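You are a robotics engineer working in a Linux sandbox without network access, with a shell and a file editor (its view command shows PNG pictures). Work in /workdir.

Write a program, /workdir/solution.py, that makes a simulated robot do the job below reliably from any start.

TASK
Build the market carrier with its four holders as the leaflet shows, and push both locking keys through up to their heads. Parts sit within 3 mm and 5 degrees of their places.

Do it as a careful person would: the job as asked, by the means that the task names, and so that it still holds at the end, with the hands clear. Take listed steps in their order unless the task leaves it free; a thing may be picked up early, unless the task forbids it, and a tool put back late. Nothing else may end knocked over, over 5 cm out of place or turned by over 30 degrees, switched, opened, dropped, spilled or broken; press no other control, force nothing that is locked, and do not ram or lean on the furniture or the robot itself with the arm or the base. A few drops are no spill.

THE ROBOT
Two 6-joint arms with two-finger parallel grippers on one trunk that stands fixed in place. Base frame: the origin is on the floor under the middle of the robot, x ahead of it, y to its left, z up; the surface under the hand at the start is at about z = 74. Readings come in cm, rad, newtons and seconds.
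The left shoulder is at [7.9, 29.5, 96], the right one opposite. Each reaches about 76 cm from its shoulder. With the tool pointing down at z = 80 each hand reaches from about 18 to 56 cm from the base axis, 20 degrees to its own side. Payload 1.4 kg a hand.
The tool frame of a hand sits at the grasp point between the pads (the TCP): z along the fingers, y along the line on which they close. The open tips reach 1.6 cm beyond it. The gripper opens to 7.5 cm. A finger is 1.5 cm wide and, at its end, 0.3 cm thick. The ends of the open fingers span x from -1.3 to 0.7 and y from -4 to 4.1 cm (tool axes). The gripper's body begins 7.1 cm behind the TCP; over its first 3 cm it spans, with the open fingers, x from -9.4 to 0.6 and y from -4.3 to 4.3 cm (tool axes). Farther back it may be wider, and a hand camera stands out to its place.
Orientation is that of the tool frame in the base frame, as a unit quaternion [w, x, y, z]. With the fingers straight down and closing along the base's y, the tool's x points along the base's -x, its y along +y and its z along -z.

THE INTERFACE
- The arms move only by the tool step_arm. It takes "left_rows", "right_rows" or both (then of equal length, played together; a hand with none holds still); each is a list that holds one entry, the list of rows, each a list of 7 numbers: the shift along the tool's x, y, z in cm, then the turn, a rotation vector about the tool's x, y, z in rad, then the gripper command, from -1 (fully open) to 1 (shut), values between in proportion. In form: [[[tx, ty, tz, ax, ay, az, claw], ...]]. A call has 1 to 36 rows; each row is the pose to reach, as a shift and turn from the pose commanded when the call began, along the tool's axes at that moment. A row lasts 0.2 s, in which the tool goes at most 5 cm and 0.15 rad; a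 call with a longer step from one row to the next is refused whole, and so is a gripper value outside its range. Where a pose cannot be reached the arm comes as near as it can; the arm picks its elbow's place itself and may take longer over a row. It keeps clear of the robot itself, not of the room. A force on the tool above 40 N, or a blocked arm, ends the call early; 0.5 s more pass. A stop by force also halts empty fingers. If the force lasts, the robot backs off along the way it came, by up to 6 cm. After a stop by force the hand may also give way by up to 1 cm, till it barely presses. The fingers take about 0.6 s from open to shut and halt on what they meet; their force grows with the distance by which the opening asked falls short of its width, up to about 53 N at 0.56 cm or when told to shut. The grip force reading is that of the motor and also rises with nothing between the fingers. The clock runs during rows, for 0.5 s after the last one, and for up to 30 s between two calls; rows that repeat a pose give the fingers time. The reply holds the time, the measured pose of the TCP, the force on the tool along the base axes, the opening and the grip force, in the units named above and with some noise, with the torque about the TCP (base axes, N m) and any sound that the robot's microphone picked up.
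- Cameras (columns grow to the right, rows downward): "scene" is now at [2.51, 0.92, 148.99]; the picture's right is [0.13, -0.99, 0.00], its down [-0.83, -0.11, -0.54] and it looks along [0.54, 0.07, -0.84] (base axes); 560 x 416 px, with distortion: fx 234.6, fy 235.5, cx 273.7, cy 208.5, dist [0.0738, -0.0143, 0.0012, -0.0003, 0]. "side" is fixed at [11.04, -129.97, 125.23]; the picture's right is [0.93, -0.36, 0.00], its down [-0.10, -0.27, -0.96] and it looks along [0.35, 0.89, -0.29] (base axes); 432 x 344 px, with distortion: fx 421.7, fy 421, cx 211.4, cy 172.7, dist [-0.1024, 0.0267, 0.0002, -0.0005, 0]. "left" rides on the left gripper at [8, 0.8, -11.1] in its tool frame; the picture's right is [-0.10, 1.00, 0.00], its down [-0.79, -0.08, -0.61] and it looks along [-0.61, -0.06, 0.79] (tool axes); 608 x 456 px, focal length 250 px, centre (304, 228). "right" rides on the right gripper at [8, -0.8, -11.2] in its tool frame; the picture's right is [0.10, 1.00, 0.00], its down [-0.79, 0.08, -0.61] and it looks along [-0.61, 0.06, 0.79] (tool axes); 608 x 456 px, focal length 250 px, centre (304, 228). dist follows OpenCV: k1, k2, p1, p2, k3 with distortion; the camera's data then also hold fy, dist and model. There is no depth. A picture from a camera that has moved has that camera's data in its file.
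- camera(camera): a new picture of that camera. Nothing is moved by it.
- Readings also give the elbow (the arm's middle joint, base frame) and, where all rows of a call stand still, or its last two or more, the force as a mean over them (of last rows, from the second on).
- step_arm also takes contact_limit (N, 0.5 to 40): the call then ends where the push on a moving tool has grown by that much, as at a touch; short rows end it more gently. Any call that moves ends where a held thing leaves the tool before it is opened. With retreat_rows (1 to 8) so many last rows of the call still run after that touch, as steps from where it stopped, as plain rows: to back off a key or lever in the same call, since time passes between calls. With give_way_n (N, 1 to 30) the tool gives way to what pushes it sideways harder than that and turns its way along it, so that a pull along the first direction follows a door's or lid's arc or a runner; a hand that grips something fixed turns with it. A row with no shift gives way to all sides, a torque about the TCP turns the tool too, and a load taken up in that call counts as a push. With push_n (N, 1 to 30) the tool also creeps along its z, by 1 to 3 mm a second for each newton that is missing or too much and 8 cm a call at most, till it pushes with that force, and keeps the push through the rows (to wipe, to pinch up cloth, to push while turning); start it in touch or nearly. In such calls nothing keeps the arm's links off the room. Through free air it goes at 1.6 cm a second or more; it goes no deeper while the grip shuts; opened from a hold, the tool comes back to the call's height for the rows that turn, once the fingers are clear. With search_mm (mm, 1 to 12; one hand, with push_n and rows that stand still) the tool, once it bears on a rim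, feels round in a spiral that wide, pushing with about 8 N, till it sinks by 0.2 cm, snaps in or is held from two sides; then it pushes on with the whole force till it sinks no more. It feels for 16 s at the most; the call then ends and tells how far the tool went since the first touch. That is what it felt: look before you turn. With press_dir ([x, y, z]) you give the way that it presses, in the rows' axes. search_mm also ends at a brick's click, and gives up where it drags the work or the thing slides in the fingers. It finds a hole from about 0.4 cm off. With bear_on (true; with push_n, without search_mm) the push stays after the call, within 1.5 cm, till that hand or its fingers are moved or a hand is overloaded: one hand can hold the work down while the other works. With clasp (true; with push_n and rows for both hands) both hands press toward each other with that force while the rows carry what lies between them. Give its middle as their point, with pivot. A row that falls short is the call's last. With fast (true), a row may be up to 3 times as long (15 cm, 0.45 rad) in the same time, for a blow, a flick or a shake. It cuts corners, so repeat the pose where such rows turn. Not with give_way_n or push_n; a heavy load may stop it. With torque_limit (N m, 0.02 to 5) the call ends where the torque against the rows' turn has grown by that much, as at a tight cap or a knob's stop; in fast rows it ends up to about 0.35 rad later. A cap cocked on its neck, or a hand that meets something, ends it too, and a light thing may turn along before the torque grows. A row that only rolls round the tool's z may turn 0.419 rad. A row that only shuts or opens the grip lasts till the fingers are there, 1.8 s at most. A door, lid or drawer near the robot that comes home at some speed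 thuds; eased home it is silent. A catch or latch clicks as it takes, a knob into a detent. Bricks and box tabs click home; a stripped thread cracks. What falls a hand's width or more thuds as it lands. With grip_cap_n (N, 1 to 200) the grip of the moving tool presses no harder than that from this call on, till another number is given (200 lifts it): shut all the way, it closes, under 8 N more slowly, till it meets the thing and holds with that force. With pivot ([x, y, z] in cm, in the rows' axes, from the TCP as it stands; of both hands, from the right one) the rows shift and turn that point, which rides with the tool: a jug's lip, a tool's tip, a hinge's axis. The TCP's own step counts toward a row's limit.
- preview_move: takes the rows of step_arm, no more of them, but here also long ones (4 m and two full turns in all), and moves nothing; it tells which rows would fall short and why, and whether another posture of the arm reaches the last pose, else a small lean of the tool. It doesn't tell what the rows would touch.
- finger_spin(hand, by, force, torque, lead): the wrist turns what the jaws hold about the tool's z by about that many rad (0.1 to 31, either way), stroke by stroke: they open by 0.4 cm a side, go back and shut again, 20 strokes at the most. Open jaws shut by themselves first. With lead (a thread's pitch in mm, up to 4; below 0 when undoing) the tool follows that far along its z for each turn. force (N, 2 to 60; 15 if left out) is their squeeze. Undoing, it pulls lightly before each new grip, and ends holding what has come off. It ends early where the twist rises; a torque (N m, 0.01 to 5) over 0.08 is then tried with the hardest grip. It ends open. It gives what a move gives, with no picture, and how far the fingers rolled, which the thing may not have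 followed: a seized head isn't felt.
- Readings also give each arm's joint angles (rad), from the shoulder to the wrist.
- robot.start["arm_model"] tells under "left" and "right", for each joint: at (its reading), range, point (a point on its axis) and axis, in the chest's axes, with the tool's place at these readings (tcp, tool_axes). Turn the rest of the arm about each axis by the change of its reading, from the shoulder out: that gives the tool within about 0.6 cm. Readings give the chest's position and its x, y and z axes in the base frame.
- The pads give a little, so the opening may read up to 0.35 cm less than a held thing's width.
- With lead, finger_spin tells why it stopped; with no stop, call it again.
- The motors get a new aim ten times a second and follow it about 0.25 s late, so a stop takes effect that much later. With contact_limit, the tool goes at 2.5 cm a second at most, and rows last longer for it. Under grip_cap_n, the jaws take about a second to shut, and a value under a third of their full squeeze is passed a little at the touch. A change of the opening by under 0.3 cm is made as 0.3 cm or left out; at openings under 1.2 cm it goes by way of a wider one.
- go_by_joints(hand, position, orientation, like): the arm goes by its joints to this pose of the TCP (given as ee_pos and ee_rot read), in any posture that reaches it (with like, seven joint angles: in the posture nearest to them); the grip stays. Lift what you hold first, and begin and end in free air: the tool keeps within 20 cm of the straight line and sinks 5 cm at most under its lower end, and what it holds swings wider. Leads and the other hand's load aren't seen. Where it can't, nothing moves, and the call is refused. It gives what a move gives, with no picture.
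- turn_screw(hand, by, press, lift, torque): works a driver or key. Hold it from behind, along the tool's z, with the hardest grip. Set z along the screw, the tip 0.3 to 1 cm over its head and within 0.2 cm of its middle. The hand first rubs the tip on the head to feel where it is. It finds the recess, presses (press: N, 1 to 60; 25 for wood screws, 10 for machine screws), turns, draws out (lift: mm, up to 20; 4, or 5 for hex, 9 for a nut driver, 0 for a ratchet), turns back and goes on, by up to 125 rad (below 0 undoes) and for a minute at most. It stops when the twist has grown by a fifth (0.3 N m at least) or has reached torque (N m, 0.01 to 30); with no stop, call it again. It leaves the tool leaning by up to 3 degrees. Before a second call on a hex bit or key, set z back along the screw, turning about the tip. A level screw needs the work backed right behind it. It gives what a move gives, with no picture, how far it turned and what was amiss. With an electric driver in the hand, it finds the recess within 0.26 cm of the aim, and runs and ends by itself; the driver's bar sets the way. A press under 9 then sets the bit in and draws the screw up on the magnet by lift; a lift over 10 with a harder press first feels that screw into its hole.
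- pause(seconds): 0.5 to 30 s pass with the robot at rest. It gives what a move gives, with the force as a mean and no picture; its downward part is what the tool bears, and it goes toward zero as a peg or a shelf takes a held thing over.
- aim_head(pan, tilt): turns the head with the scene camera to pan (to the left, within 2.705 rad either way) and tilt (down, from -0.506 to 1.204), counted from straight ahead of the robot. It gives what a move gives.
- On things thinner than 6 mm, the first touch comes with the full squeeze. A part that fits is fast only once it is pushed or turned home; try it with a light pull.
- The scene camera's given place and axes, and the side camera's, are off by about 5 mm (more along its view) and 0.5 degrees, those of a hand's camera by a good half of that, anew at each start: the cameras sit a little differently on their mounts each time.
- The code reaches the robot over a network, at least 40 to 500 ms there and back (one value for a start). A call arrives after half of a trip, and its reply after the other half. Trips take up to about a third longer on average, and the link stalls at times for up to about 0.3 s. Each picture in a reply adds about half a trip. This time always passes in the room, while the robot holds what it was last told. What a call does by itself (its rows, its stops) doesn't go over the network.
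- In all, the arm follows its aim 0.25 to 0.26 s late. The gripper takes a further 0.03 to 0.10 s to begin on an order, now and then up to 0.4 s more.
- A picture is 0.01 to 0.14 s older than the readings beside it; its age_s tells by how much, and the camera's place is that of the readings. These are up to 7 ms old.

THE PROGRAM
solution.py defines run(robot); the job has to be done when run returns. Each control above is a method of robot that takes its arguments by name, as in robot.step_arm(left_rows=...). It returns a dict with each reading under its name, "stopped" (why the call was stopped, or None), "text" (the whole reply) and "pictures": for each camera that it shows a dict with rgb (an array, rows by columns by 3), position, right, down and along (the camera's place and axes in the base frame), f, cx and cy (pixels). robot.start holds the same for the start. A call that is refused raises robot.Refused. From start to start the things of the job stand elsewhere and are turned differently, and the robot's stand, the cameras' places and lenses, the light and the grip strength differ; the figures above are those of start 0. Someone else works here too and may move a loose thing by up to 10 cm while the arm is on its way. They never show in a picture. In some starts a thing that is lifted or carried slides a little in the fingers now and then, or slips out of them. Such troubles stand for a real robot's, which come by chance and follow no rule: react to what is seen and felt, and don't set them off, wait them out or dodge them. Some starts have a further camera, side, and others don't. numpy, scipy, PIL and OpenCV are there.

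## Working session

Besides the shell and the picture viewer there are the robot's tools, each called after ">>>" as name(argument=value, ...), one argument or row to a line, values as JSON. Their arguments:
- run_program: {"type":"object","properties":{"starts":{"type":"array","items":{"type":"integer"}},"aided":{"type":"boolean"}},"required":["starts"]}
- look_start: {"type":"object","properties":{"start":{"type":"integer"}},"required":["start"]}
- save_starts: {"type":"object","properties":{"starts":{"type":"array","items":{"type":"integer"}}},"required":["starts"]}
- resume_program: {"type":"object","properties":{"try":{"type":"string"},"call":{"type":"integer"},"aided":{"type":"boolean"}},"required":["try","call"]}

Start 0 reads:
t: 0.0
left_ee_pos: [37.03, 21.86, 96.25]
left_ee_rot: [0.002, 0.004, 1.0, 0.006]
left_contact_force: [0.0, 0.6, -0.2]
left_moment: [-0.01, 0.0, 0.0]
left_finger_gap: 7.5
left_grip_force: 0.0
left_joint angles: [0.232, 0.353, 0.0, 1.478, 1.311, 1.583, 0.225]
left_elbow: [16.79, 27.41, 120.8]
right_ee_pos: [30.03, -14.13, 99.96]
right_ee_rot: [-0.004, -0.006, 1.0, 0.003]
right_contact_force: [-0.1, -0.8, 0.1]
right_moment: [0.0, 0.03, 0.02]
right_finger_gap: 7.5
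right_grip_force: 0.1
right_joint angles: [0.506, 0.211, 0.0, 1.515, 1.419, 1.562, 0.494]
right_elbow: [12.6, -26.3, 121.81]
chest position: [0.01, -0.01, 95.99]
chest axes: [[1.0, 0.0, 0.0], [0.0, 1.0, 0.0], [0.0, 0.0, 1.0]]
head pan, tilt: [0.129, 0.998]
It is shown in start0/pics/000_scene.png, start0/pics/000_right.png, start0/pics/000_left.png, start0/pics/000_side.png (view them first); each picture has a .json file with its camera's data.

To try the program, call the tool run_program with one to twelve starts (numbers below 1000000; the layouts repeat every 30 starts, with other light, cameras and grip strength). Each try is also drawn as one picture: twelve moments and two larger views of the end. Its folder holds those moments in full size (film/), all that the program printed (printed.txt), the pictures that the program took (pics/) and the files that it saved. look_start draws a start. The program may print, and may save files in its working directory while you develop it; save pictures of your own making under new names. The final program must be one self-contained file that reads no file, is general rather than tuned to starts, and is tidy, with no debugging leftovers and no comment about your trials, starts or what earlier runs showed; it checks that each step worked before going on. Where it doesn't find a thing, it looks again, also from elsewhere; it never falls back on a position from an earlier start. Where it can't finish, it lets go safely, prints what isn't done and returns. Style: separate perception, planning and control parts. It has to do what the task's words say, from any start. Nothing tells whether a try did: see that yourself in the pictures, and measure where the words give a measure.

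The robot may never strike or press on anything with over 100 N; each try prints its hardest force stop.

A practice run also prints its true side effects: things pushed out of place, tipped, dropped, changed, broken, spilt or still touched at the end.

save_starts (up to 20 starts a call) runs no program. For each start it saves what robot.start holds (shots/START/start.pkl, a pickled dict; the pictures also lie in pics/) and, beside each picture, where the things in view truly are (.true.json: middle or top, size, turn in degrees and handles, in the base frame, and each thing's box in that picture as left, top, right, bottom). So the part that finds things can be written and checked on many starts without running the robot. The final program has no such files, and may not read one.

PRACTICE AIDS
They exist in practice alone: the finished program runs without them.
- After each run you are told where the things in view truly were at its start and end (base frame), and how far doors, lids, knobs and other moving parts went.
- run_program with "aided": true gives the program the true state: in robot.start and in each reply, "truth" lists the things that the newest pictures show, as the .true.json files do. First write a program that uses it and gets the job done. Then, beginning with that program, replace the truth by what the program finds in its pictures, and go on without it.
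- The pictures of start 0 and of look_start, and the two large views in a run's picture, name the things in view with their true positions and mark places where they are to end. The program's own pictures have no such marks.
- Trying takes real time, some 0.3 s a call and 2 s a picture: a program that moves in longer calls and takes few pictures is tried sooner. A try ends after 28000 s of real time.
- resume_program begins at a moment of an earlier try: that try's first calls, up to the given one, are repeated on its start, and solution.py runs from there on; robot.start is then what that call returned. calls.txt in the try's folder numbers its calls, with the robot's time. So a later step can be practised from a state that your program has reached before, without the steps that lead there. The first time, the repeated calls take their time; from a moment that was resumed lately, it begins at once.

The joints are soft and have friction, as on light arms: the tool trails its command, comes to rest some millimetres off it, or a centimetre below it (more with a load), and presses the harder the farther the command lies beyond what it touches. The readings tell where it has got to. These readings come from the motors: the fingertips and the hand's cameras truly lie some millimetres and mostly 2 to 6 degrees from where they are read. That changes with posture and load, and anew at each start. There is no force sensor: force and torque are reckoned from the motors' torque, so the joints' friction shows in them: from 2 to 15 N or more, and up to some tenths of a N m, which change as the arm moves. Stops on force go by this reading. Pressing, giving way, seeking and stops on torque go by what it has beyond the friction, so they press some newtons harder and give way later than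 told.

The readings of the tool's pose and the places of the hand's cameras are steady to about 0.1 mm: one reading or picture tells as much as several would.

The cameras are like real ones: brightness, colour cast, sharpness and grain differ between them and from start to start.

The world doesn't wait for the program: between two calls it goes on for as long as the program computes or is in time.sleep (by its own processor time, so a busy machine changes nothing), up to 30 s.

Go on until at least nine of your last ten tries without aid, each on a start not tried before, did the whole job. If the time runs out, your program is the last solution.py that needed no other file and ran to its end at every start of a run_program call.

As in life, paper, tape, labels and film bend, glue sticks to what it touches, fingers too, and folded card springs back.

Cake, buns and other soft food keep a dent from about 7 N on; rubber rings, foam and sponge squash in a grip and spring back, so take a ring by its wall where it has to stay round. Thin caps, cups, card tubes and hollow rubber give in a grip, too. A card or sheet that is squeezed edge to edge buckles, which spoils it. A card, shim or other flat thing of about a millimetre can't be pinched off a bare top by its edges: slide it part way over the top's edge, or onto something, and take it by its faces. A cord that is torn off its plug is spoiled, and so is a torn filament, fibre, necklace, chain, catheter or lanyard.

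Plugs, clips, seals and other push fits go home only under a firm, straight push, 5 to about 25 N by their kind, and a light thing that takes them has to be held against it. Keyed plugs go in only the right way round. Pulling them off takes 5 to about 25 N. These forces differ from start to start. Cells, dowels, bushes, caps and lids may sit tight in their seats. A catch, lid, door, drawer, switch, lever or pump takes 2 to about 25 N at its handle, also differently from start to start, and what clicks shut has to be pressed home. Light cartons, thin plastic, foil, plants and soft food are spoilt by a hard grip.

```bash
cd /workdir; ls -laR . | head -50; cat start0/pics/*.json; nproc; free -g; python3 -c "import cv2, scipy, numpy; print(cv2.__version__, scipy.__version__, numpy.__version__)"; pip list 2>/dev/null
```

```text
.:
total 16
drwxr-xr-x  4 agent agent 4096 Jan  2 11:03 .
drwxr-xr-x 22 root  root  4096 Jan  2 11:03 ..
drwxr-xr-x  2 agent agent 4096 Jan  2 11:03 pics
drwxr-xr-x  3 agent agent 4096 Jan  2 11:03 start0

./pics:
total 8
drwxr-xr-x 2 agent agent 4096 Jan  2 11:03 .
drwxr-xr-x 4 agent agent 4096 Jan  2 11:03 ..

./start0:
total 12
drwxr-xr-x 3 agent agent 4096 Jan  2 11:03 .
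drwxr-xr-x 4 agent agent 4096 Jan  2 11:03 ..
drwxr-xr-x 2 agent agent 4096 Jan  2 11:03 pics

./start0/pics:
total 1384
drwxr-xr-x 2 agent agent   4096 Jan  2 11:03 .
drwxr-xr-x 3 agent agent   4096 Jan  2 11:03 ..
-rw-r--r-- 1 agent agent    195 Jan  1  1970 000_left.json
-rw-r--r-- 1 agent agent 412813 Jan  1  1970 000_left.png
-rw-r--r-- 1 agent agent    195 Jan  1  1970 000_right.json
-rw-r--r-- 1 agent agent 409584 Jan  1  1970 000_right.png
-rw-r--r-- 1 agent agent    272 Jan  1  1970 000_scene.json
-rw-r--r-- 1 agent agent 355330 Jan  1  1970 000_scene.png
-rw-r--r-- 1 agent agent    277 Jan  1  1970 000_side.json
-rw-r--r-- 1 agent agent 209034 Jan  1  1970 000_side.png
{"position": [28.9, 22.41, 107.43], "right": [0.1051, 0.9944, 0.0134], "down": [0.7842, -0.0912, 0.6138], "along": [0.6116, -0.054, -0.7893], "f": 249.8, "cx": 304.0, "cy": 228.0, "age_s": 0.126}{"position": [22.06, -15.01, 111.14], "right": [-0.1102, 0.9939, 0.0073], "down": [0.7901, 0.083, 0.6073], "along": [0.603, 0.0727, -0.7944], "f": 249.8, "cx": 304.0, "cy": 228.0, "age_s": 0.125}{"position": [2.51, 0.92, 148.99], "right": [0.1291, -0.9916, 0.0], "down": [-0.8336, -0.1086, -0.5417], "along": [0.5371, 0.0699, -0.8406], "f": 234.6, "cx": 273.7, "cy": 208.5, "fy": 235.5, "dist": [0.0738, -0.0143, 0.0012, -0.0003, 0], "model": "radial", "age_s": 0.13}{"position": [11.04, -129.97, 125.23], "right": [0.9312, -0.3645, 0.0], "down": [-0.1041, -0.2661, -0.9583], "along": [0.3493, 0.8924, -0.2857], "f": 421.7, "cx": 211.4, "cy": 172.7, "fy": 421.0, "dist": [-0.1024, 0.0267, 0.0002, -0.0005, 0], "model": "radial", "age_s": 0.106}2
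               total        used        free      shared  buff/cache   available
Mem:               3           0           3           0           0           3
Swap:              0           0           0
4.12.0 1.16.1 2.3.5
```

View /workdir/start0/pics/000_scene.png

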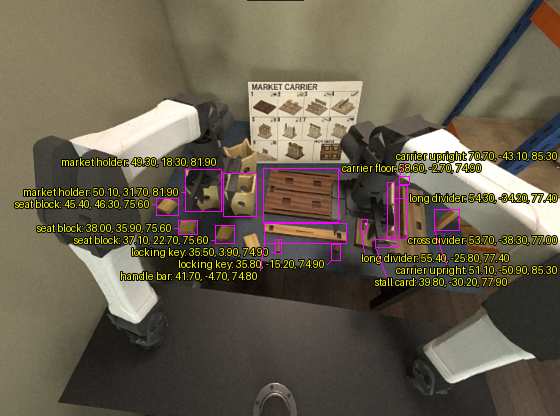

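View /workdir/start0/pics/000_right.png

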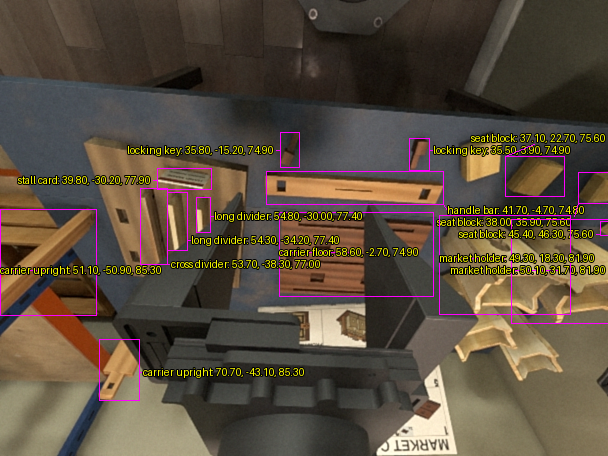

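View /workdir/start0/pics/000_left.png

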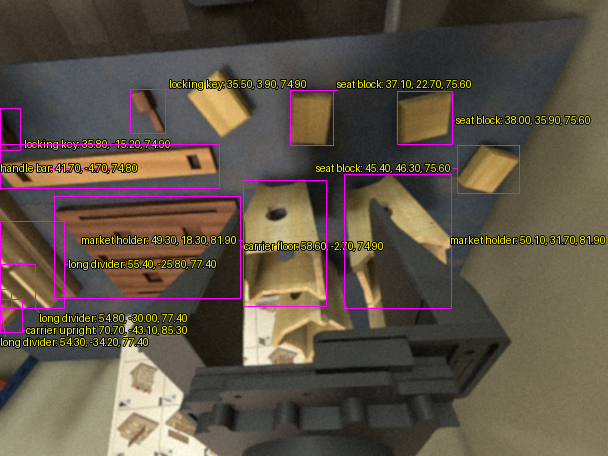

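View /workdir/start0/pics/000_side.png

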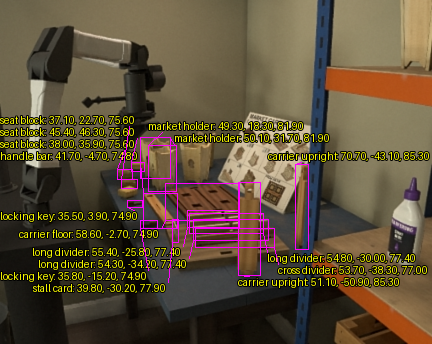

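>>> save_starts(
  starts=[0,1,2,3,4,5,6,7,8,9,10,11,12,13,14,15,16,17,18,19],
)

```text
shots/0: start.pkl, pics/000_scene.true.json, pics/000_right.true.json, pics/000_left.true.json, pics/000_side.true.json
shots/1: start.pkl, pics/000_scene.true.json, pics/000_right.true.json, pics/000_left.true.json, pics/000_side.true.json
shots/2: start.pkl, pics/000_scene.true.json, pics/000_right.true.json, pics/000_left.true.json, pics/000_side.true.json
shots/3: start.pkl, pics/000_scene.true.json, pics/000_right.true.json, pics/000_left.true.json, pics/000_side.true.json
shots/4: start.pkl, pics/000_scene.true.json, pics/000_right.true.json, pics/000_left.true.json, pics/000_side.true.json
shots/5: start.pkl, pics/000_scene.true.json, pics/000_right.true.json, pics/000_left.true.json, pics/000_side.true.json
shots/6: start.pkl, pics/000_scene.true.json, pics/000_right.true.json, pics/000_left.true.json, pics/000_side.true.json
shots/7: start.pkl, pics/000_scene.true.json, pics/000_right.true.json, pics/000_left.true.json, pics/000_side.true.json
shots/8: start.pkl, pics/000_scene.true.json, pics/000_right.true.json, pics/000_left.true.json, pics/000_side.true.json
shots/9: start.pkl, pics/000_scene.true.json, pics/000_right.true.json, pics/000_left.true.json, pics/000_side.true.json
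start 10: the simulator could not run this start; take another
start 11: the simulator could not run this start; take another
shots/12: start.pkl, pics/000_scene.true.json, pics/000_right.true.json, pics/000_left.true.json, pics/000_side.true.json
shots/13: start.pkl, pics/000_scene.true.json, pics/000_right.true.json, pics/000_left.true.json, pics/000_side.true.json
shots/14: start.pkl, pics/000_scene.true.json, pics/000_right.true.json, pics/000_left.true.json, pics/000_side.true.json
shots/15: start.pkl, pics/000_scene.true.json, pics/000_right.true.json, pics/000_left.true.json, pics/000_side.true.json
shots/16: start.pkl, pics/000_scene.true.json, pics/000_right.true.json, pics/000_left.true.json, pics/000_side.true.json
shots/17: start.pkl, pics/000_scene.true.json, pics/000_right.true.json, pics/000_left.true.json, pics/000_side.true.json
start 18: the simulator could not run this start; take another
shots/19: start.pkl, pics/000_scene.true.json, pics/000_right.true.json, pics/000_left.true.json, pics/000_side.true.json
```

```bash
cd /workdir; ls -la shots/0 shots/0/pics; for c in scene right left side; do echo $c; cat shots/0/pics/000_$c.true.json; echo; done; python3 -c "
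import pickle
s=pickle.load(open('shots/0/start.pkl','rb'))
for k,v in s.items():
    if k=='pictures':
        for c,p in v.items(): print(c,{a:(b if a!='rgb' else b.shape) for a,b in p.items()})
    else: print(k,':',v)
"
```

```text
shots/0:
total 2760
drwxr-xr-x  3 agent agent    4096 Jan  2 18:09 .
drwxr-xr-x 19 agent agent    4096 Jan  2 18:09 ..
drwxr-xr-x  2 agent agent    4096 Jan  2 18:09 pics
-rw-r--r--  1 agent agent 2813504 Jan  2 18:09 start.pkl

shots/0/pics:
total 1396
drwxr-xr-x 2 agent agent   4096 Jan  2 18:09 .
drwxr-xr-x 3 agent agent   4096 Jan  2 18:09 ..
-rw-r--r-- 1 agent agent    195 Jan  1  1970 000_left.json
-rw-r--r-- 1 agent agent 420756 Jan  1  1970 000_left.png
-rw-r--r-- 1 agent agent   2533 Jan  1  1970 000_left.true.json
-rw-r--r-- 1 agent agent    195 Jan  1  1970 000_right.json
-rw-r--r-- 1 agent agent 412989 Jan  1  1970 000_right.png
-rw-r--r-- 1 agent agent   2608 Jan  1  1970 000_right.true.json
-rw-r--r-- 1 agent agent    272 Jan  1  1970 000_scene.json
-rw-r--r-- 1 agent agent 353084 Jan  1  1970 000_scene.png
-rw-r--r-- 1 agent agent   2612 Jan  1  1970 000_scene.true.json
-rw-r--r-- 1 agent agent    277 Jan  1  1970 000_side.json
-rw-r--r-- 1 agent agent 193728 Jan  1  1970 000_side.png
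-rw-r--r-- 1 agent agent   2641 Jan  1  1970 000_side.true.json
scene
{"time_s": 0.0, "things": [{"name": "carrier floor", "centre": [58.6, -2.7, 74.9], "size": [27.4, 21.6, 1.8], "yaw": -90.0, "tilt": 0, "foot_top_z": [74.0, 75.8], "box": [263, 168, 338, 222]}, {"name": "long divider", "centre": [55.4, -25.8, 77.4], "size": [21.2, 0.8, 4.8], "yaw": -7.0, "tilt": 0, "foot_top_z": [75.0, 79.8], "box": [361, 219, 367, 230]}, {"name": "long divider", "centre": [54.8, -30.0, 77.4], "size": [21.2, 0.8, 4.8], "yaw": -7.0, "tilt": 0, "foot_top_z": [75.0, 79.8]}, {"name": "long divider", "centre": [54.3, -34.2, 77.4], "size": [21.2, 0.8, 4.8], "yaw": -7.0, "tilt": 0, "foot_top_z": [75.0, 79.8], "box": [387, 182, 394, 236]}, {"name": "cross divider", "centre": [53.7, -38.3, 77.0], "size": [21.4, 0.8, 4.0], "yaw": -7.0, "tilt": 0, "foot_top_z": [75.0, 79.0], "box": [399, 185, 407, 239]}, {"name": "carrier upright", "centre": [70.7, -43.1, 85.3], "size": [1.4, 4.6, 22.7], "yaw": -15.0, "tilt": 0, "foot_top_z": [74.0, 96.7], "box": [399, 176, 409, 184]}, {"name": "locking key", "centre": [35.8, -15.2, 74.9], "size": [4.8, 1.6, 1.8], "yaw": 160.0, "tilt": 0, "foot_top_z": [74.0, 75.8], "box": [331, 244, 340, 260]}, {"name": "carrier upright", "centre": [51.1, -50.9, 85.3], "size": [1.4, 4.6, 22.7], "yaw": 61.0, "tilt": 0, "foot_top_z": [74.0, 96.7], "box": [434, 209, 459, 230]}, {"name": "locking key", "centre": [35.5, 3.9, 74.9], "size": [4.8, 1.6, 1.8], "yaw": 4.0, "tilt": 0, "foot_top_z": [74.0, 75.8], "box": [275, 239, 281, 253]}, {"name": "handle bar", "centre": [41.7, -4.7, 74.8], "size": [28.6, 3.4, 1.6], "yaw": -90.0, "tilt": 0, "foot_top_z": [74.0, 75.6], "box": [264, 223, 346, 243]}, {"name": "stall card", "centre": [39.8, -30.2, 77.9], "size": [6.0, 0.2, 5.0], "yaw": -97.0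, "tilt": 3, "foot_top_z": [75.4, 80.4], "box": [375, 239, 397, 247]}, {"name": "seat block", "centre": [38.0, 35.9, 75.6], "size": [5.3, 4.4, 3.2], "yaw": -81.0, "tilt": 0, "foot_top_z": [74.0, 77.2], "box": [178, 220, 197, 234]}, {"name": "market holder", "centre": [50.1, 31.7, 81.9], "size": [8.1, 9.6, 15.8], "yaw": 19.0, "tilt": 0, "foot_top_z": [74.0, 89.8], "box": [185, 169, 221, 211]}, {"name": "seat block", "centre": [45.4, 46.3, 75.6], "size": [5.3, 4.4, 3.2], "yaw": 162.0, "tilt": 0, "foot_top_z": [74.0, 77.2], "box": [156, 198, 178, 215]}, {"name": "market holder", "centre": [49.3, 18.3, 81.9], "size": [8.1, 9.6, 15.8], "yaw": 3.0, "tilt": 0, "foot_top_z": [74.0, 89.8], "box": [223, 173, 256, 216]}, {"name": "seat block", "centre": [37.1, 22.7, 75.6], "size": [5.3, 4.4, 3.2], "yaw": 172.0, "tilt": 0, "foot_top_z": [74.0, 77.2], "box": [215, 225, 234, 243]}]}
right
{"time_s": 0.0, "things": [{"name": "carrier floor", "centre": [58.6, -2.7, 74.9], "size": [27.4, 21.6, 1.8], "yaw": -90.0, "tilt": 0, "foot_top_z": [74.0, 75.8], "box": [279, 212, 433, 296]}, {"name": "long divider", "centre": [55.4, -25.8, 77.4], "size": [21.2, 0.8, 4.8], "yaw": -7.0, "tilt": 0, "foot_top_z": [75.0, 79.8]}, {"name": "long divider", "centre": [54.8, -30.0, 77.4], "size": [21.2, 0.8, 4.8], "yaw": -7.0, "tilt": 0, "foot_top_z": [75.0, 79.8], "box": [196, 197, 210, 232]}, {"name": "long divider", "centre": [54.3, -34.2, 77.4], "size": [21.2, 0.8, 4.8], "yaw": -7.0, "tilt": 0, "foot_top_z": [75.0, 79.8], "box": [167, 192, 187, 250]}, {"name": "cross divider", "centre": [53.7, -38.3, 77.0], "size": [21.4, 0.8, 4.0], "yaw": -7.0, "tilt": 0, "foot_top_z": [75.0, 79.0], "box": [140, 188, 167, 264]}, {"name": "carrier upright", "centre": [70.7, -43.1, 85.3], "size": [1.4, 4.6, 22.7], "yaw":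 -15.0, "tilt": 0, "foot_top_z": [74.0, 96.7], "box": [99, 339, 139, 400]}, {"name": "locking key", "centre": [35.8, -15.2, 74.9], "size": [4.8, 1.6, 1.8], "yaw": 160.0, "tilt": 0, "foot_top_z": [74.0, 75.8], "box": [280, 132, 299, 167]}, {"name": "carrier upright", "centre": [51.1, -50.9, 85.3], "size": [1.4, 4.6, 22.7], "yaw": 61.0, "tilt": 0, "foot_top_z": [74.0, 96.7], "box": [0, 209, 96, 315]}, {"name": "locking key", "centre": [35.5, 3.9, 74.9], "size": [4.8, 1.6, 1.8], "yaw": 4.0, "tilt": 0, "foot_top_z": [74.0, 75.8], "box": [409, 138, 429, 170]}, {"name": "handle bar", "centre": [41.7, -4.7, 74.8], "size": [28.6, 3.4, 1.6], "yaw": -90.0, "tilt": 0, "foot_top_z": [74.0, 75.6], "box": [266, 171, 443, 204]}, {"name": "stall card", "centre": [39.8, -30.2, 77.9], "size": [6.0, 0.2, 5.0], "yaw": -97.0, "tilt": 3, "foot_top_z": [75.4, 80.4], "box": [157, 168, 211, 189]}, {"name": "seat block", "centre": [38.0, 35.9, 75.6], "size": [5.3, 4.4, 3.2], "yaw": -81.0, "tilt": 0, "foot_top_z": [74.0, 77.2], "box": [578, 172, 608, 203]}, {"name": "market holder", "centre": [50.1, 31.7, 81.9], "size": [8.1, 9.6, 15.8], "yaw": 19.0, "tilt": 0, "foot_top_z": [74.0, 89.8], "box": [511, 219, 608, 323]}, {"name": "seat block", "centre": [45.4, 46.3, 75.6], "size": [5.3, 4.4, 3.2], "yaw": 162.0, "tilt": 0, "foot_top_z": [74.0, 77.2], "box": [600, 221, 608, 235]}, {"name": "market holder", "centre": [49.3, 18.3, 81.9], "size": [8.1, 9.6, 15.8], "yaw": 3.0, "tilt": 0, "foot_top_z": [74.0, 89.8], "box": [439, 215, 570, 314]}, {"name": "seat block", "centre": [37.1, 22.7, 75.6], "size": [5.3, 4.4, 3.2], "yaw": 172.0, "tilt": 0, "foot_top_z": [74.0, 77.2], "box": [505, 156, 564, 196]}]}
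left
{"time_s": 0.0, "things": [{"name": "carrier floor", "centre": [58.6, -2.7, 74.9], "size": [27.4, 21.6, 1.8], "yaw": -90.0, "tilt": 0, "foot_top_z": [74.0, 75.8], "box": [54, 196, 240, 298]}, {"name": "long divider", "centre": [55.4, -25.8, 77.4], "size": [21.2, 0.8, 4.8], "yaw": -7.0, "tilt": 0, "foot_top_z": [75.0, 79.8], "box": [0, 221, 64, 308]}, {"name": "long divider", "centre": [54.8, -30.0, 77.4], "size": [21.2, 0.8, 4.8], "yaw": -7.0, "tilt": 0, "foot_top_z": [75.0, 79.8], "box": [0, 264, 35, 308]}, {"name": "long divider", "centre": [54.3, -34.2, 77.4], "size": [21.2, 0.8, 4.8], "yaw": -7.0, "tilt": 0, "foot_top_z": [75.0, 79.8], "box": [0, 289, 11, 307]}, {"name": "cross divider", "centre": [53.7, -38.3, 77.0], "size": [21.4, 0.8, 4.0], "yaw": -7.0, "tilt": 0, "foot_top_z": [75.0, 79.0]}, {"name": "carrier upright", "centre": [70.7, -43.1, 85.3], "size": [1.4, 4.6, 22.7], "yaw": -15.0, "tilt": 0, "foot_top_z": [74.0, 96.7], "box": [0, 299, 22, 332]}, {"name": "locking key", "centre": [35.8, -15.2, 74.9], "size": [4.8, 1.6, 1.8], "yaw": 160.0, "tilt": 0, "foot_top_z": [74.0, 75.8], "box": [0, 108, 20, 150]}, {"name": "carrier upright", "centre": [51.1, -50.9, 85.3], "size": [1.4, 4.6, 22.7], "yaw": 61.0, "tilt": 0, "foot_top_z": [74.0, 96.7]}, {"name": "locking key", "centre": [35.5, 3.9, 74.9], "size": [4.8, 1.6, 1.8], "yaw": 4.0, "tilt": 0, "foot_top_z": [74.0, 75.8], "box": [130, 89, 165, 133]}, {"name": "handle bar", "centre": [41.7, -4.7, 74.8], "size": [28.6, 3.4, 1.6], "yaw": -90.0, "tilt": 0, "foot_top_z": [74.0, 75.6], "box": [0, 144, 219, 188]}, {"name": "stall card", "centre": [39.8, -30.2, 77.9], "size": [6.0, 0.2, 5.0], "yaw": -97.0, "tilt": 3, "foot_top_z": [75.4, 80.4]}, {"name": "seat block", "centre": [38.0, 35.9, 75.6], "size": [5.3, 4.4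, 3.2], "yaw": -81.0, "tilt": 0, "foot_top_z": [74.0, 77.2], "box": [397, 91, 452, 144]}, {"name": "market holder", "centre": [50.1, 31.7, 81.9], "size": [8.1, 9.6, 15.8], "yaw": 19.0, "tilt": 0, "foot_top_z": [74.0, 89.8], "box": [344, 174, 451, 308]}, {"name": "seat block", "centre": [45.4, 46.3, 75.6], "size": [5.3, 4.4, 3.2], "yaw": 162.0, "tilt": 0, "foot_top_z": [74.0, 77.2], "box": [457, 145, 519, 193]}, {"name": "market holder", "centre": [49.3, 18.3, 81.9], "size": [8.1, 9.6, 15.8], "yaw": 3.0, "tilt": 0, "foot_top_z": [74.0, 89.8], "box": [243, 180, 326, 306]}, {"name": "seat block", "centre": [37.1, 22.7, 75.6], "size": [5.3, 4.4, 3.2], "yaw": 172.0, "tilt": 0, "foot_top_z": [74.0, 77.2], "box": [290, 90, 333, 145]}]}
side
{"time_s": 0.0, "things": [{"name": "carrier floor", "centre": [58.6, -2.7, 74.9], "size": [27.4, 21.6, 1.8], "yaw": -90.0, "tilt": 0, "foot_top_z": [74.0, 75.8], "box": [165, 183, 239, 220]}, {"name": "long divider", "centre": [55.4, -25.8, 77.4], "size": [21.2, 0.8, 4.8], "yaw": -7.0, "tilt": 0, "foot_top_z": [75.0, 79.8], "box": [187, 210, 239, 227]}, {"name": "long divider", "centre": [54.8, -30.0, 77.4], "size": [21.2, 0.8, 4.8], "yaw": -7.0, "tilt": 0, "foot_top_z": [75.0, 79.8], "box": [189, 213, 263, 233]}, {"name": "long divider", "centre": [54.3, -34.2, 77.4], "size": [21.2, 0.8, 4.8], "yaw": -7.0, "tilt": 0, "foot_top_z": [75.0, 79.8], "box": [193, 219, 268, 240]}, {"name": "cross divider", "centre": [53.7, -38.3, 77.0], "size": [21.4, 0.8, 4.0], "yaw": -7.0, "tilt": 0, "foot_top_z": [75.0, 79.0], "box": [195, 228, 274, 247]}, {"name": "carrier upright", "centre": [70.7, -43.1, 85.3], "size": [1.4, 4.6, 22.7], "yaw": -15.0, "tilt": 0, "foot_top_z": [74.0, 96.7], "box": [295, 164, 308, 249]}, {"name": "locking key", "centre": [35.8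, -15.2, 74.9], "size": [4.8, 1.6, 1.8], "yaw": 160.0, "tilt": 0, "foot_top_z": [74.0, 75.8], "box": [140, 220, 157, 228]}, {"name": "carrier upright", "centre": [51.1, -50.9, 85.3], "size": [1.4, 4.6, 22.7], "yaw": 61.0, "tilt": 0, "foot_top_z": [74.0, 96.7], "box": [238, 182, 260, 275]}, {"name": "locking key", "centre": [35.5, 3.9, 74.9], "size": [4.8, 1.6, 1.8], "yaw": 4.0, "tilt": 0, "foot_top_z": [74.0, 75.8], "box": [127, 200, 142, 207]}, {"name": "handle bar", "centre": [41.7, -4.7, 74.8], "size": [28.6, 3.4, 1.6], "yaw": -90.0, "tilt": 0, "foot_top_z": [74.0, 75.6], "box": [143, 193, 177, 228]}, {"name": "stall card", "centre": [39.8, -30.2, 77.9], "size": [6.0, 0.2, 5.0], "yaw": -97.0, "tilt": 3, "foot_top_z": [75.4, 80.4], "box": [172, 219, 178, 242]}, {"name": "seat block", "centre": [38.0, 35.9, 75.6], "size": [5.3, 4.4, 3.2], "yaw": -81.0, "tilt": 0, "foot_top_z": [74.0, 77.2], "box": [117, 169, 132, 179]}, {"name": "market holder", "centre": [50.1, 31.7, 81.9], "size": [8.1, 9.6, 15.8], "yaw": 19.0, "tilt": 0, "foot_top_z": [74.0, 89.8], "box": [140, 137, 170, 178]}, {"name": "seat block", "centre": [45.4, 46.3, 75.6], "size": [5.3, 4.4, 3.2], "yaw": 162.0, "tilt": 0, "foot_top_z": [74.0, 77.2], "box": [131, 162, 144, 171]}, {"name": "market holder", "centre": [49.3, 18.3, 81.9], "size": [8.1, 9.6, 15.8], "yaw": 3.0, "tilt": 0, "foot_top_z": [74.0, 89.8], "box": [148, 145, 176, 191]}, {"name": "seat block", "centre": [37.1, 22.7, 75.6], "size": [5.3, 4.4, 3.2], "yaw": 172.0, "tilt": 0, "foot_top_z": [74.0, 77.2], "box": [121, 179, 137, 188]}]}
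stopped : None
text : t: 0.0
left_ee_pos: [37.03, 21.86, 96.25]
left_ee_rot: [0.002, 0.004, 1.0, 0.006]
left_contact_force: [0.0, 0.6, -0.2]
left_moment: [-0.01, 0.0, 0.0]
left_finger_gap: 7.5
left_grip_force: 0.0
left_joint angles: [0.232, 0.353, 0.0, 1.478, 1.311, 1.583, 0.225]
left_elbow: [16.79, 27.41, 120.8]
right_ee_pos: [30.03, -14.13, 99.96]
right_ee_rot: [-0.004, -0.006, 1.0, 0.003]
right_contact_force: [-0.1, -0.8, 0.1]
right_moment: [0.0, 0.03, 0.02]
right_finger_gap: 7.5
right_grip_force: 0.1
right_joint angles: [0.506, 0.211, 0.0, 1.515, 1.419, 1.562, 0.494]
right_elbow: [12.6, -26.3, 121.81]
chest position: [0.01, -0.01, 95.99]
chest axes: [[1.0, 0.0, 0.0], [0.0, 1.0, 0.0], [0.0, 0.0, 1.0]]
head pan, tilt: [0.129, 0.998]
t : 0.0
left_ee_pos : [37.03, 21.86, 96.25]
left_ee_rot : [0.002, 0.004, 1.0, 0.006]
left_contact_force : [0.0, 0.6, -0.2]
left_moment : [-0.01, 0.0, 0.0]
left_finger_gap : 7.5
left_grip_force : 0.0
left_joint angles : [0.232, 0.353, 0.0, 1.478, 1.311, 1.583, 0.225]
left_elbow : [16.79, 27.41, 120.8]
right_ee_pos : [30.03, -14.13, 99.96]
right_ee_rot : [-0.004, -0.006, 1.0, 0.003]
right_contact_force : [-0.1, -0.8, 0.1]
right_moment : [0.0, 0.03, 0.02]
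right_finger_gap : 7.5
right_grip_force : 0.1
right_joint angles : [0.506, 0.211, 0.0, 1.515, 1.419, 1.562, 0.494]
right_elbow : [12.6, -26.3, 121.81]
chest position : [0.01, -0.01, 95.99]
chest axes : [[1.0, 0.0, 0.0], [0.0, 1.0, 0.0], [0.0, 0.0, 1.0]]
head pan, tilt : [0.129, 0.998]
scene {'position': array([  2.51,   0.92, 148.99]), 'right': array([ 0.1291, -0.9916,  0.    ]), 'down': array([-0.8336, -0.1086, -0.5417]), 'along': array([ 0.5371,  0.0699, -0.8406]), 'f': 234.6, 'cx': 273.7, 'cy': 208.5, 'fy': 235.5, 'dist': array([ 0.0738, -0.0143,  0.0012, -0.0003,  0.    ]), 'model': 'radial', 'age_s': 0.13, 'rgb': (416, 560, 3)}
right {'position': array([ 22.06, -15.01, 111.14]), 'right': array([-0.1102,  0.9939,  0.0073]), 'down': array([0.7901, 0.083 , 0.6073]), 'along': array([ 0.603 ,  0.0727, -0.7944]), 'f': 249.8, 'cx': 304.0, 'cy': 228.0, 'age_s': 0.125, 'rgb': (456, 608, 3)}
left {'position': array([ 28.9 ,  22.41, 107.43]), 'right': array([0.1051, 0.9944, 0.0134]), 'down': array([ 0.7842, -0.0912,  0.6138]), 'along': array([ 0.6116, -0.054 , -0.7893]), 'f': 249.8, 'cx': 304.0, 'cy': 228.0, 'age_s': 0.126, 'rgb': (456, 608, 3)}
side {'position': array([  11.04, -129.97,  125.23]), 'right': array([ 0.9312, -0.3645,  0.    ]), 'down': array([-0.1041, -0.2661, -0.9583]), 'along': array([ 0.3493,  0.8924, -0.2857]), 'f': 421.7, 'cx': 211.4, 'cy': 172.7, 'fy': 421.0, 'dist': array([-0.1024,  0.0267,  0.0002, -0.0005,  0.    ]), 'model': 'radial', 'age_s': 0.106, 'rgb': (344, 432, 3)}
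arm_model : {'left': {'at': [0.23248, 0.35256, 0.0, 1.4776, 1.31022, 1.58354, 0.22445], 'range': [[-2.58309, 3.01942], [-1.53589, 2.05949], [0.0, 0.0], [0.03491, 3.05433], [-1.53589, 1.53589], [0.03491, 3.10669], [-2.05949, 2.05949]], 'point': [[6.0, 30.0, -4.09], [7.95, 29.54, 0.0], [7.95, 29.54, 0.0], [16.82, 27.44, 24.78], [41.36, 21.63, 24.29], [45.21, 20.72, 16.89], [41.38, 21.67, 13.36]], 'axis': [[0.0, 0.0, -1.0], [0.2304, 0.9731, 0.0], [0.0, 0.0, 0.0], [0.2304, 0.9731, 0.0], [0.2304, 0.9731, 0.0], [0.9731, -0.2304, 0.001], [-0.0039, -0.0121, 0.9999]], 'slides': [False, False, False, False, False, False, False], 'tcp': [37.03, 21.86, 0.24], 'tool_axes': [[-1.0, 0.008, -0.0038], [0.008, 0.9999, 0.0122], [0.0039, 0.0121, -0.9999]]}, 'right': {'at': [0.50667, 0.21084, 0.0, 1.51495, 1.41843, 1.56207, 0.49393], 'range': [[-2.58309, 3.01942], [-1.53589, 2.05949], [0.0, 0.0], [0.03491, 3.05433], [-1.53589, 1.53589], [0.03491, 3.10669], [-2.05949, 2.05949]], 'point': [[6.0, -30.0, -4.09], [7.75, -29.03, 0.0], [7.75, -29.03, 0.0], [12.58, -26.35, 25.82], [34.55, -14.15, 27.96], [37.99, -12.24, 20.55], [34.51, -14.14, 17.03]], 'axis': [[0.0, 0.0, 1.0], [-0.4853, 0.8743, 0.0], [0.0, 0.0, 0.0], [-0.4853, 0.8743, 0.0], [-0.4853, 0.8743, 0.0], [-0.8743, -0.4853, 0.0027], [-0.0065, 0.0063, -1.0]], 'slides': [False, False, False, False, False, False, False], 'tcp': [30.03, -14.11, 3.96], 'tool_axes': [[-0.9999, -0.0128, 0.0064], [-0.0128, 0.9999, 0.0064], [-0.0065, 0.0063, -1.0]]}}
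```

>>> save_starts(
  starts=[20,21,22,23,24,25,26,27,28,29,40,41,48],
)

```text
shots/20: start.pkl, pics/000_scene.true.json, pics/000_right.true.json, pics/000_left.true.json, pics/000_side.true.json
shots/21: start.pkl, pics/000_scene.true.json, pics/000_right.true.json, pics/000_left.true.json, pics/000_side.true.json
shots/22: start.pkl, pics/000_scene.true.json, pics/000_right.true.json, pics/000_left.true.json, pics/000_side.true.json
shots/23: start.pkl, pics/000_scene.true.json, pics/000_right.true.json, pics/000_left.true.json, pics/000_side.true.json
shots/24: start.pkl, pics/000_scene.true.json, pics/000_right.true.json, pics/000_left.true.json, pics/000_side.true.json
shots/25: start.pkl, pics/000_scene.true.json, pics/000_right.true.json, pics/000_left.true.json, pics/000_side.true.json
shots/26: start.pkl, pics/000_scene.true.json, pics/000_right.true.json, pics/000_left.true.json, pics/000_side.true.json
start 27: the simulator could not run this start; take another
shots/28: start.pkl, pics/000_scene.true.json, pics/000_right.true.json, pics/000_left.true.json, pics/000_side.true.json
shots/29: start.pkl, pics/000_scene.true.json, pics/000_right.true.json, pics/000_left.true.json, pics/000_side.true.json
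shots/40: start.pkl, pics/000_scene.true.json, pics/000_right.true.json, pics/000_left.true.json, pics/000_side.true.json
shots/41: start.pkl, pics/000_scene.true.json, pics/000_right.true.json, pics/000_left.true.json, pics/000_side.true.json
start 48: the simulator could not run this start; take another
```

```bash
cd /workdir; mkdir -p v; cat > up.py <<'E'
import sys,cv2
# up.py in out x0 y0 x1 y1 scale
im=cv2.imread(sys.argv[1]); x0,y0,x1,y1=map(int,sys.argv[3:7]); s=float(sys.argv[7])
c=cv2.resize(im[y0:y1,x0:x1],None,fx=s,fy=s,interpolation=cv2.INTER_CUBIC)
cv2.imwrite(sys.argv[2],c)
E
python3 up.py shots/0/pics/000_scene.png v/a.png 140 70 480 290 4; python3 up.py shots/0/pics/000_right.png v/b.png 0 0 608 456 2;  python3 up.py shots/0/pics/000_left.png v/c.png 0 0 608 456 2; python3 up.py shots/0/pics/000_side.png v/d.png 90 100 340 300 5
```

```text
(no output)
```

View /workdir/v/a.png

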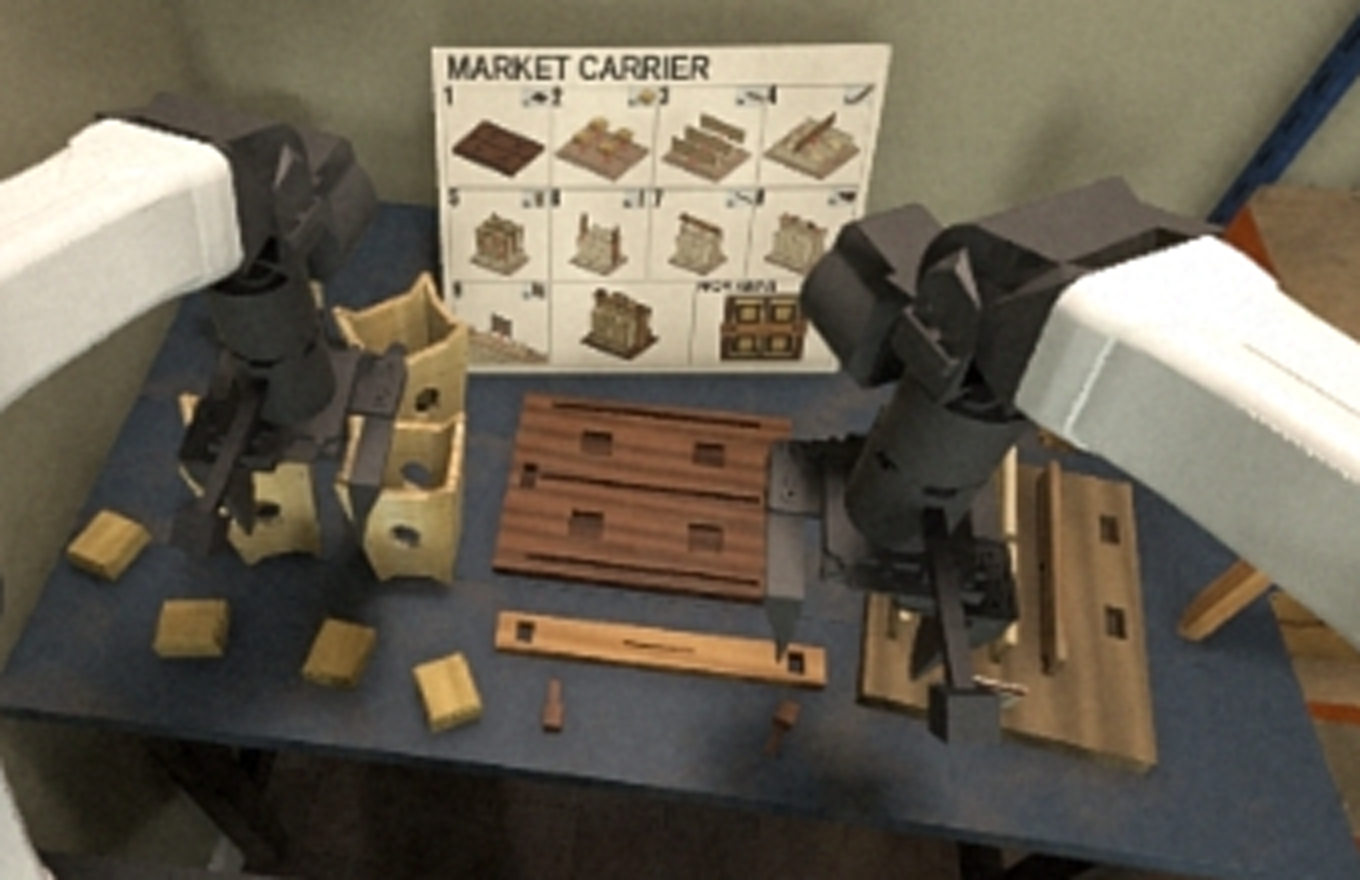

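View /workdir/v/b.png

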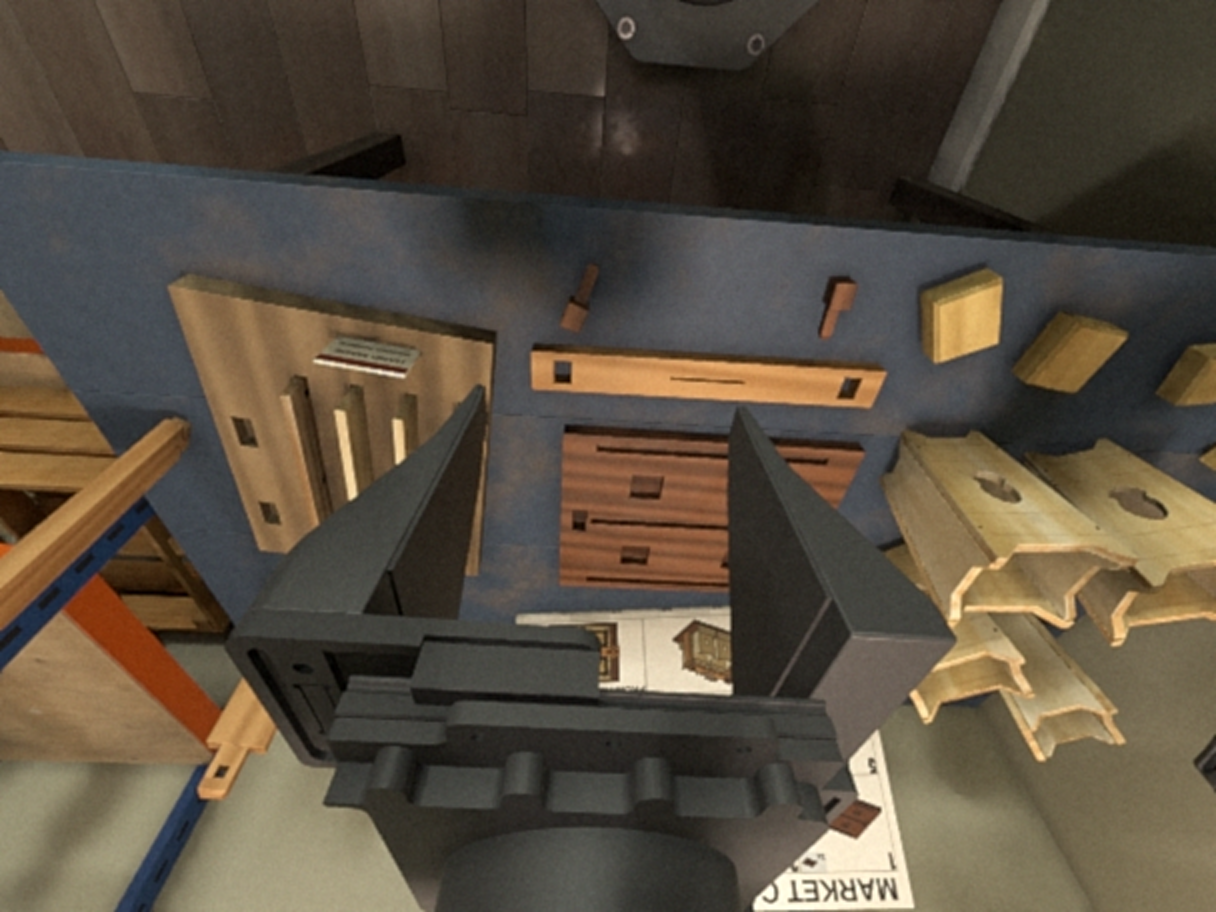

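View /workdir/v/c.png

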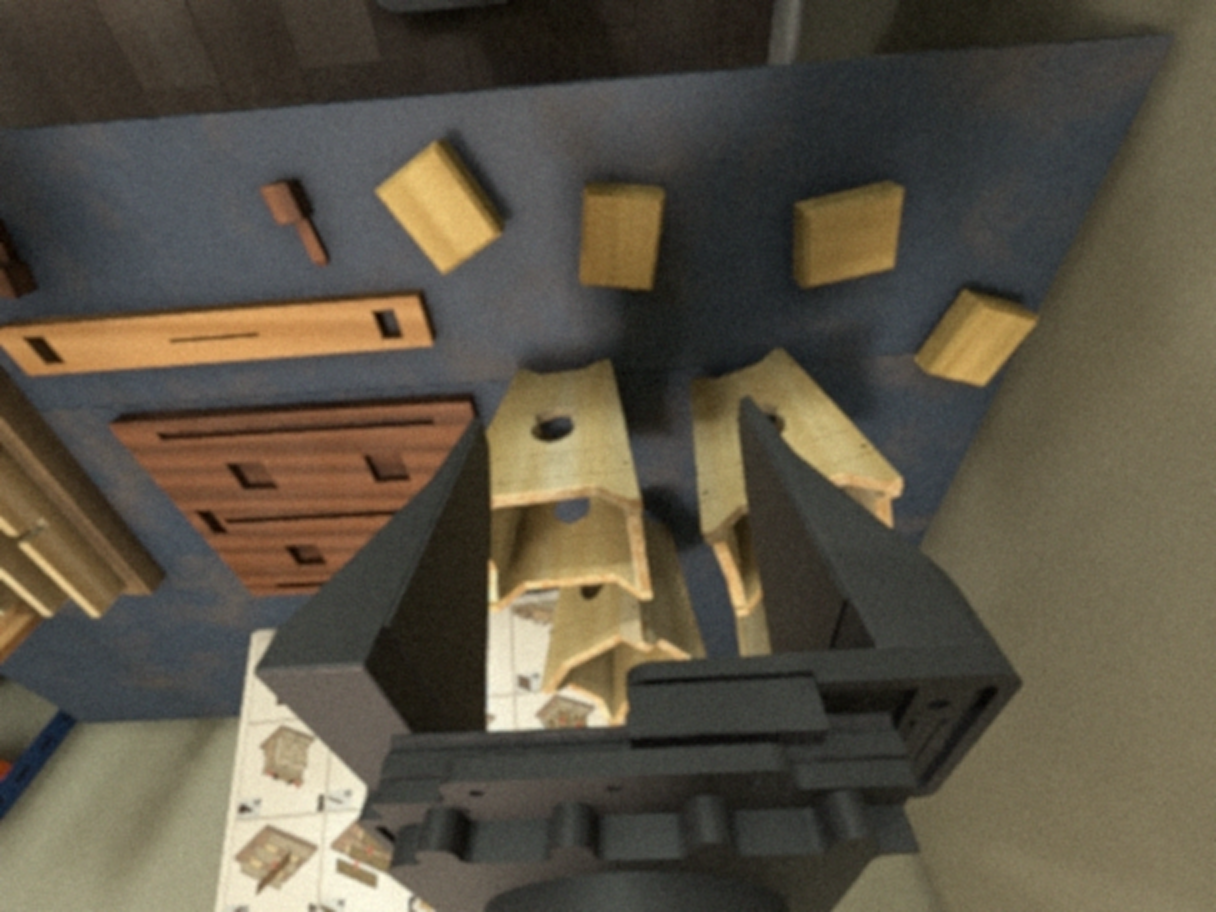

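View /workdir/v/d.png

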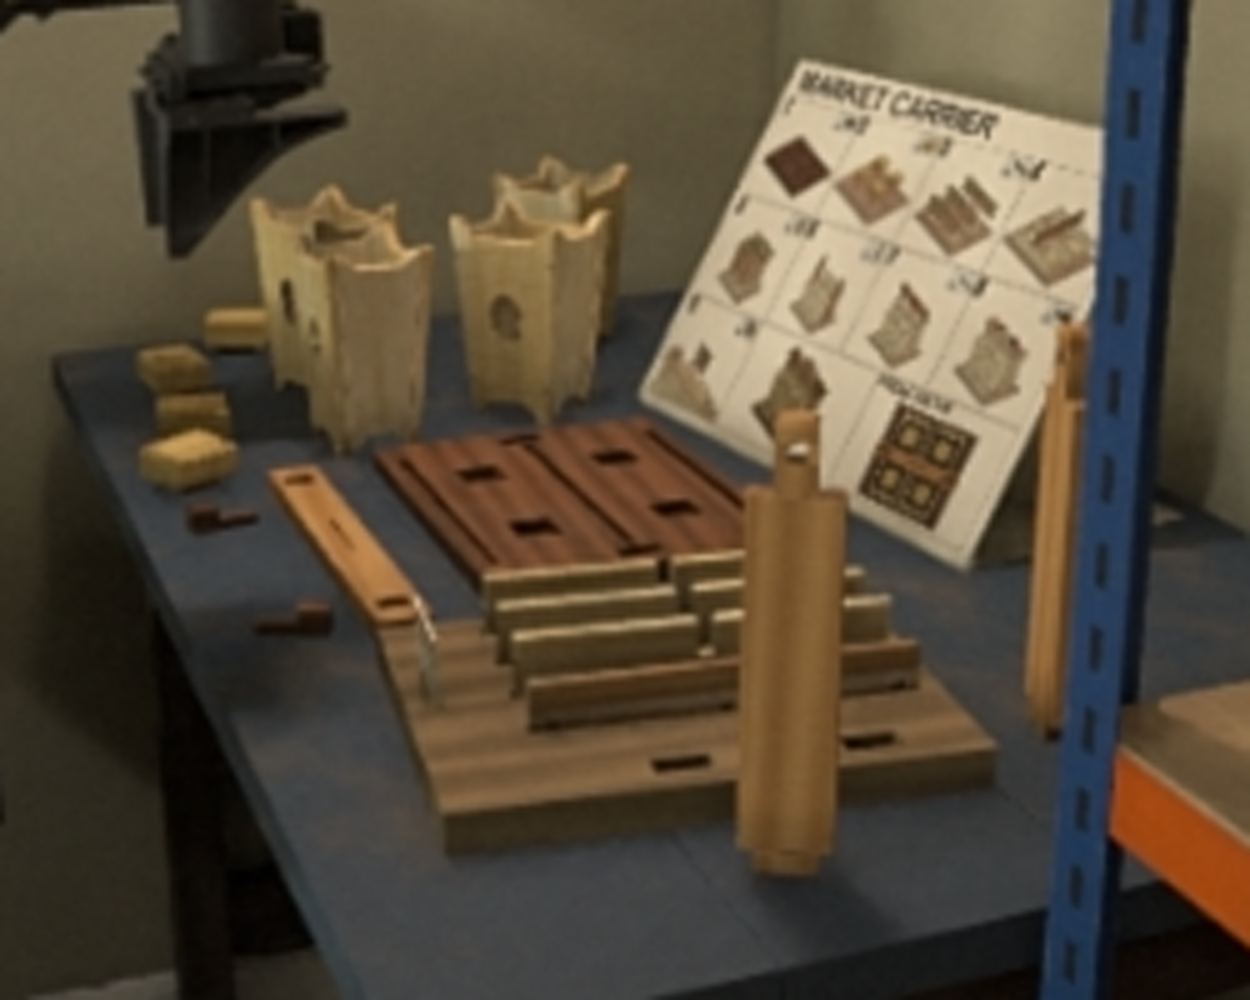

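```bash
cd /workdir; cat > mont.py <<'E'
import sys,cv2,numpy as np
def mont(files,cols,crop=None,s=1,labels=None):
    ims=[]
    for i,f in enumerate(files):
        im=cv2.imread(f) if isinstance(f,str) else f
        if crop: im=im[crop[1]:crop[3],crop[0]:crop[2]]
        im=cv2.resize(im,None,fx=s,fy=s,interpolation=cv2.INTER_CUBIC if s>=1 else cv2.INTER_AREA)
        if labels: cv2.putText(im,str(labels[i]),(5,18),0,0.6,(0,255,255),2)
        ims.append(im)
    h=max(i.shape[0] for i in ims); w=max(i.shape[1] for i in ims)
    ims=[cv2.copyMakeBorder(i,0,h-i.shape[0],0,w-i.shape[1],0) for i in ims]
    while len(ims)%cols: ims.append(np.zeros_like(ims[0]))
    return np.vstack([np.hstack(ims[i:i+cols]) for i in range(0,len(ims),cols)])
E
python3 -c "
from mont import *
S=[1,2,3,4,5,6]
cv2.imwrite('v/a.png',mont([f'shots/{s}/pics/000_scene.png' for s in S],2,(80,50,500,320),2,S))
S=[7,8,9,12,13,14]
cv2.imwrite('v/b.png',mont([f'shots/{s}/pics/000_scene.png' for s in S],2,(80,50,500,320),2,S))
"
```

```text
(no output)
```

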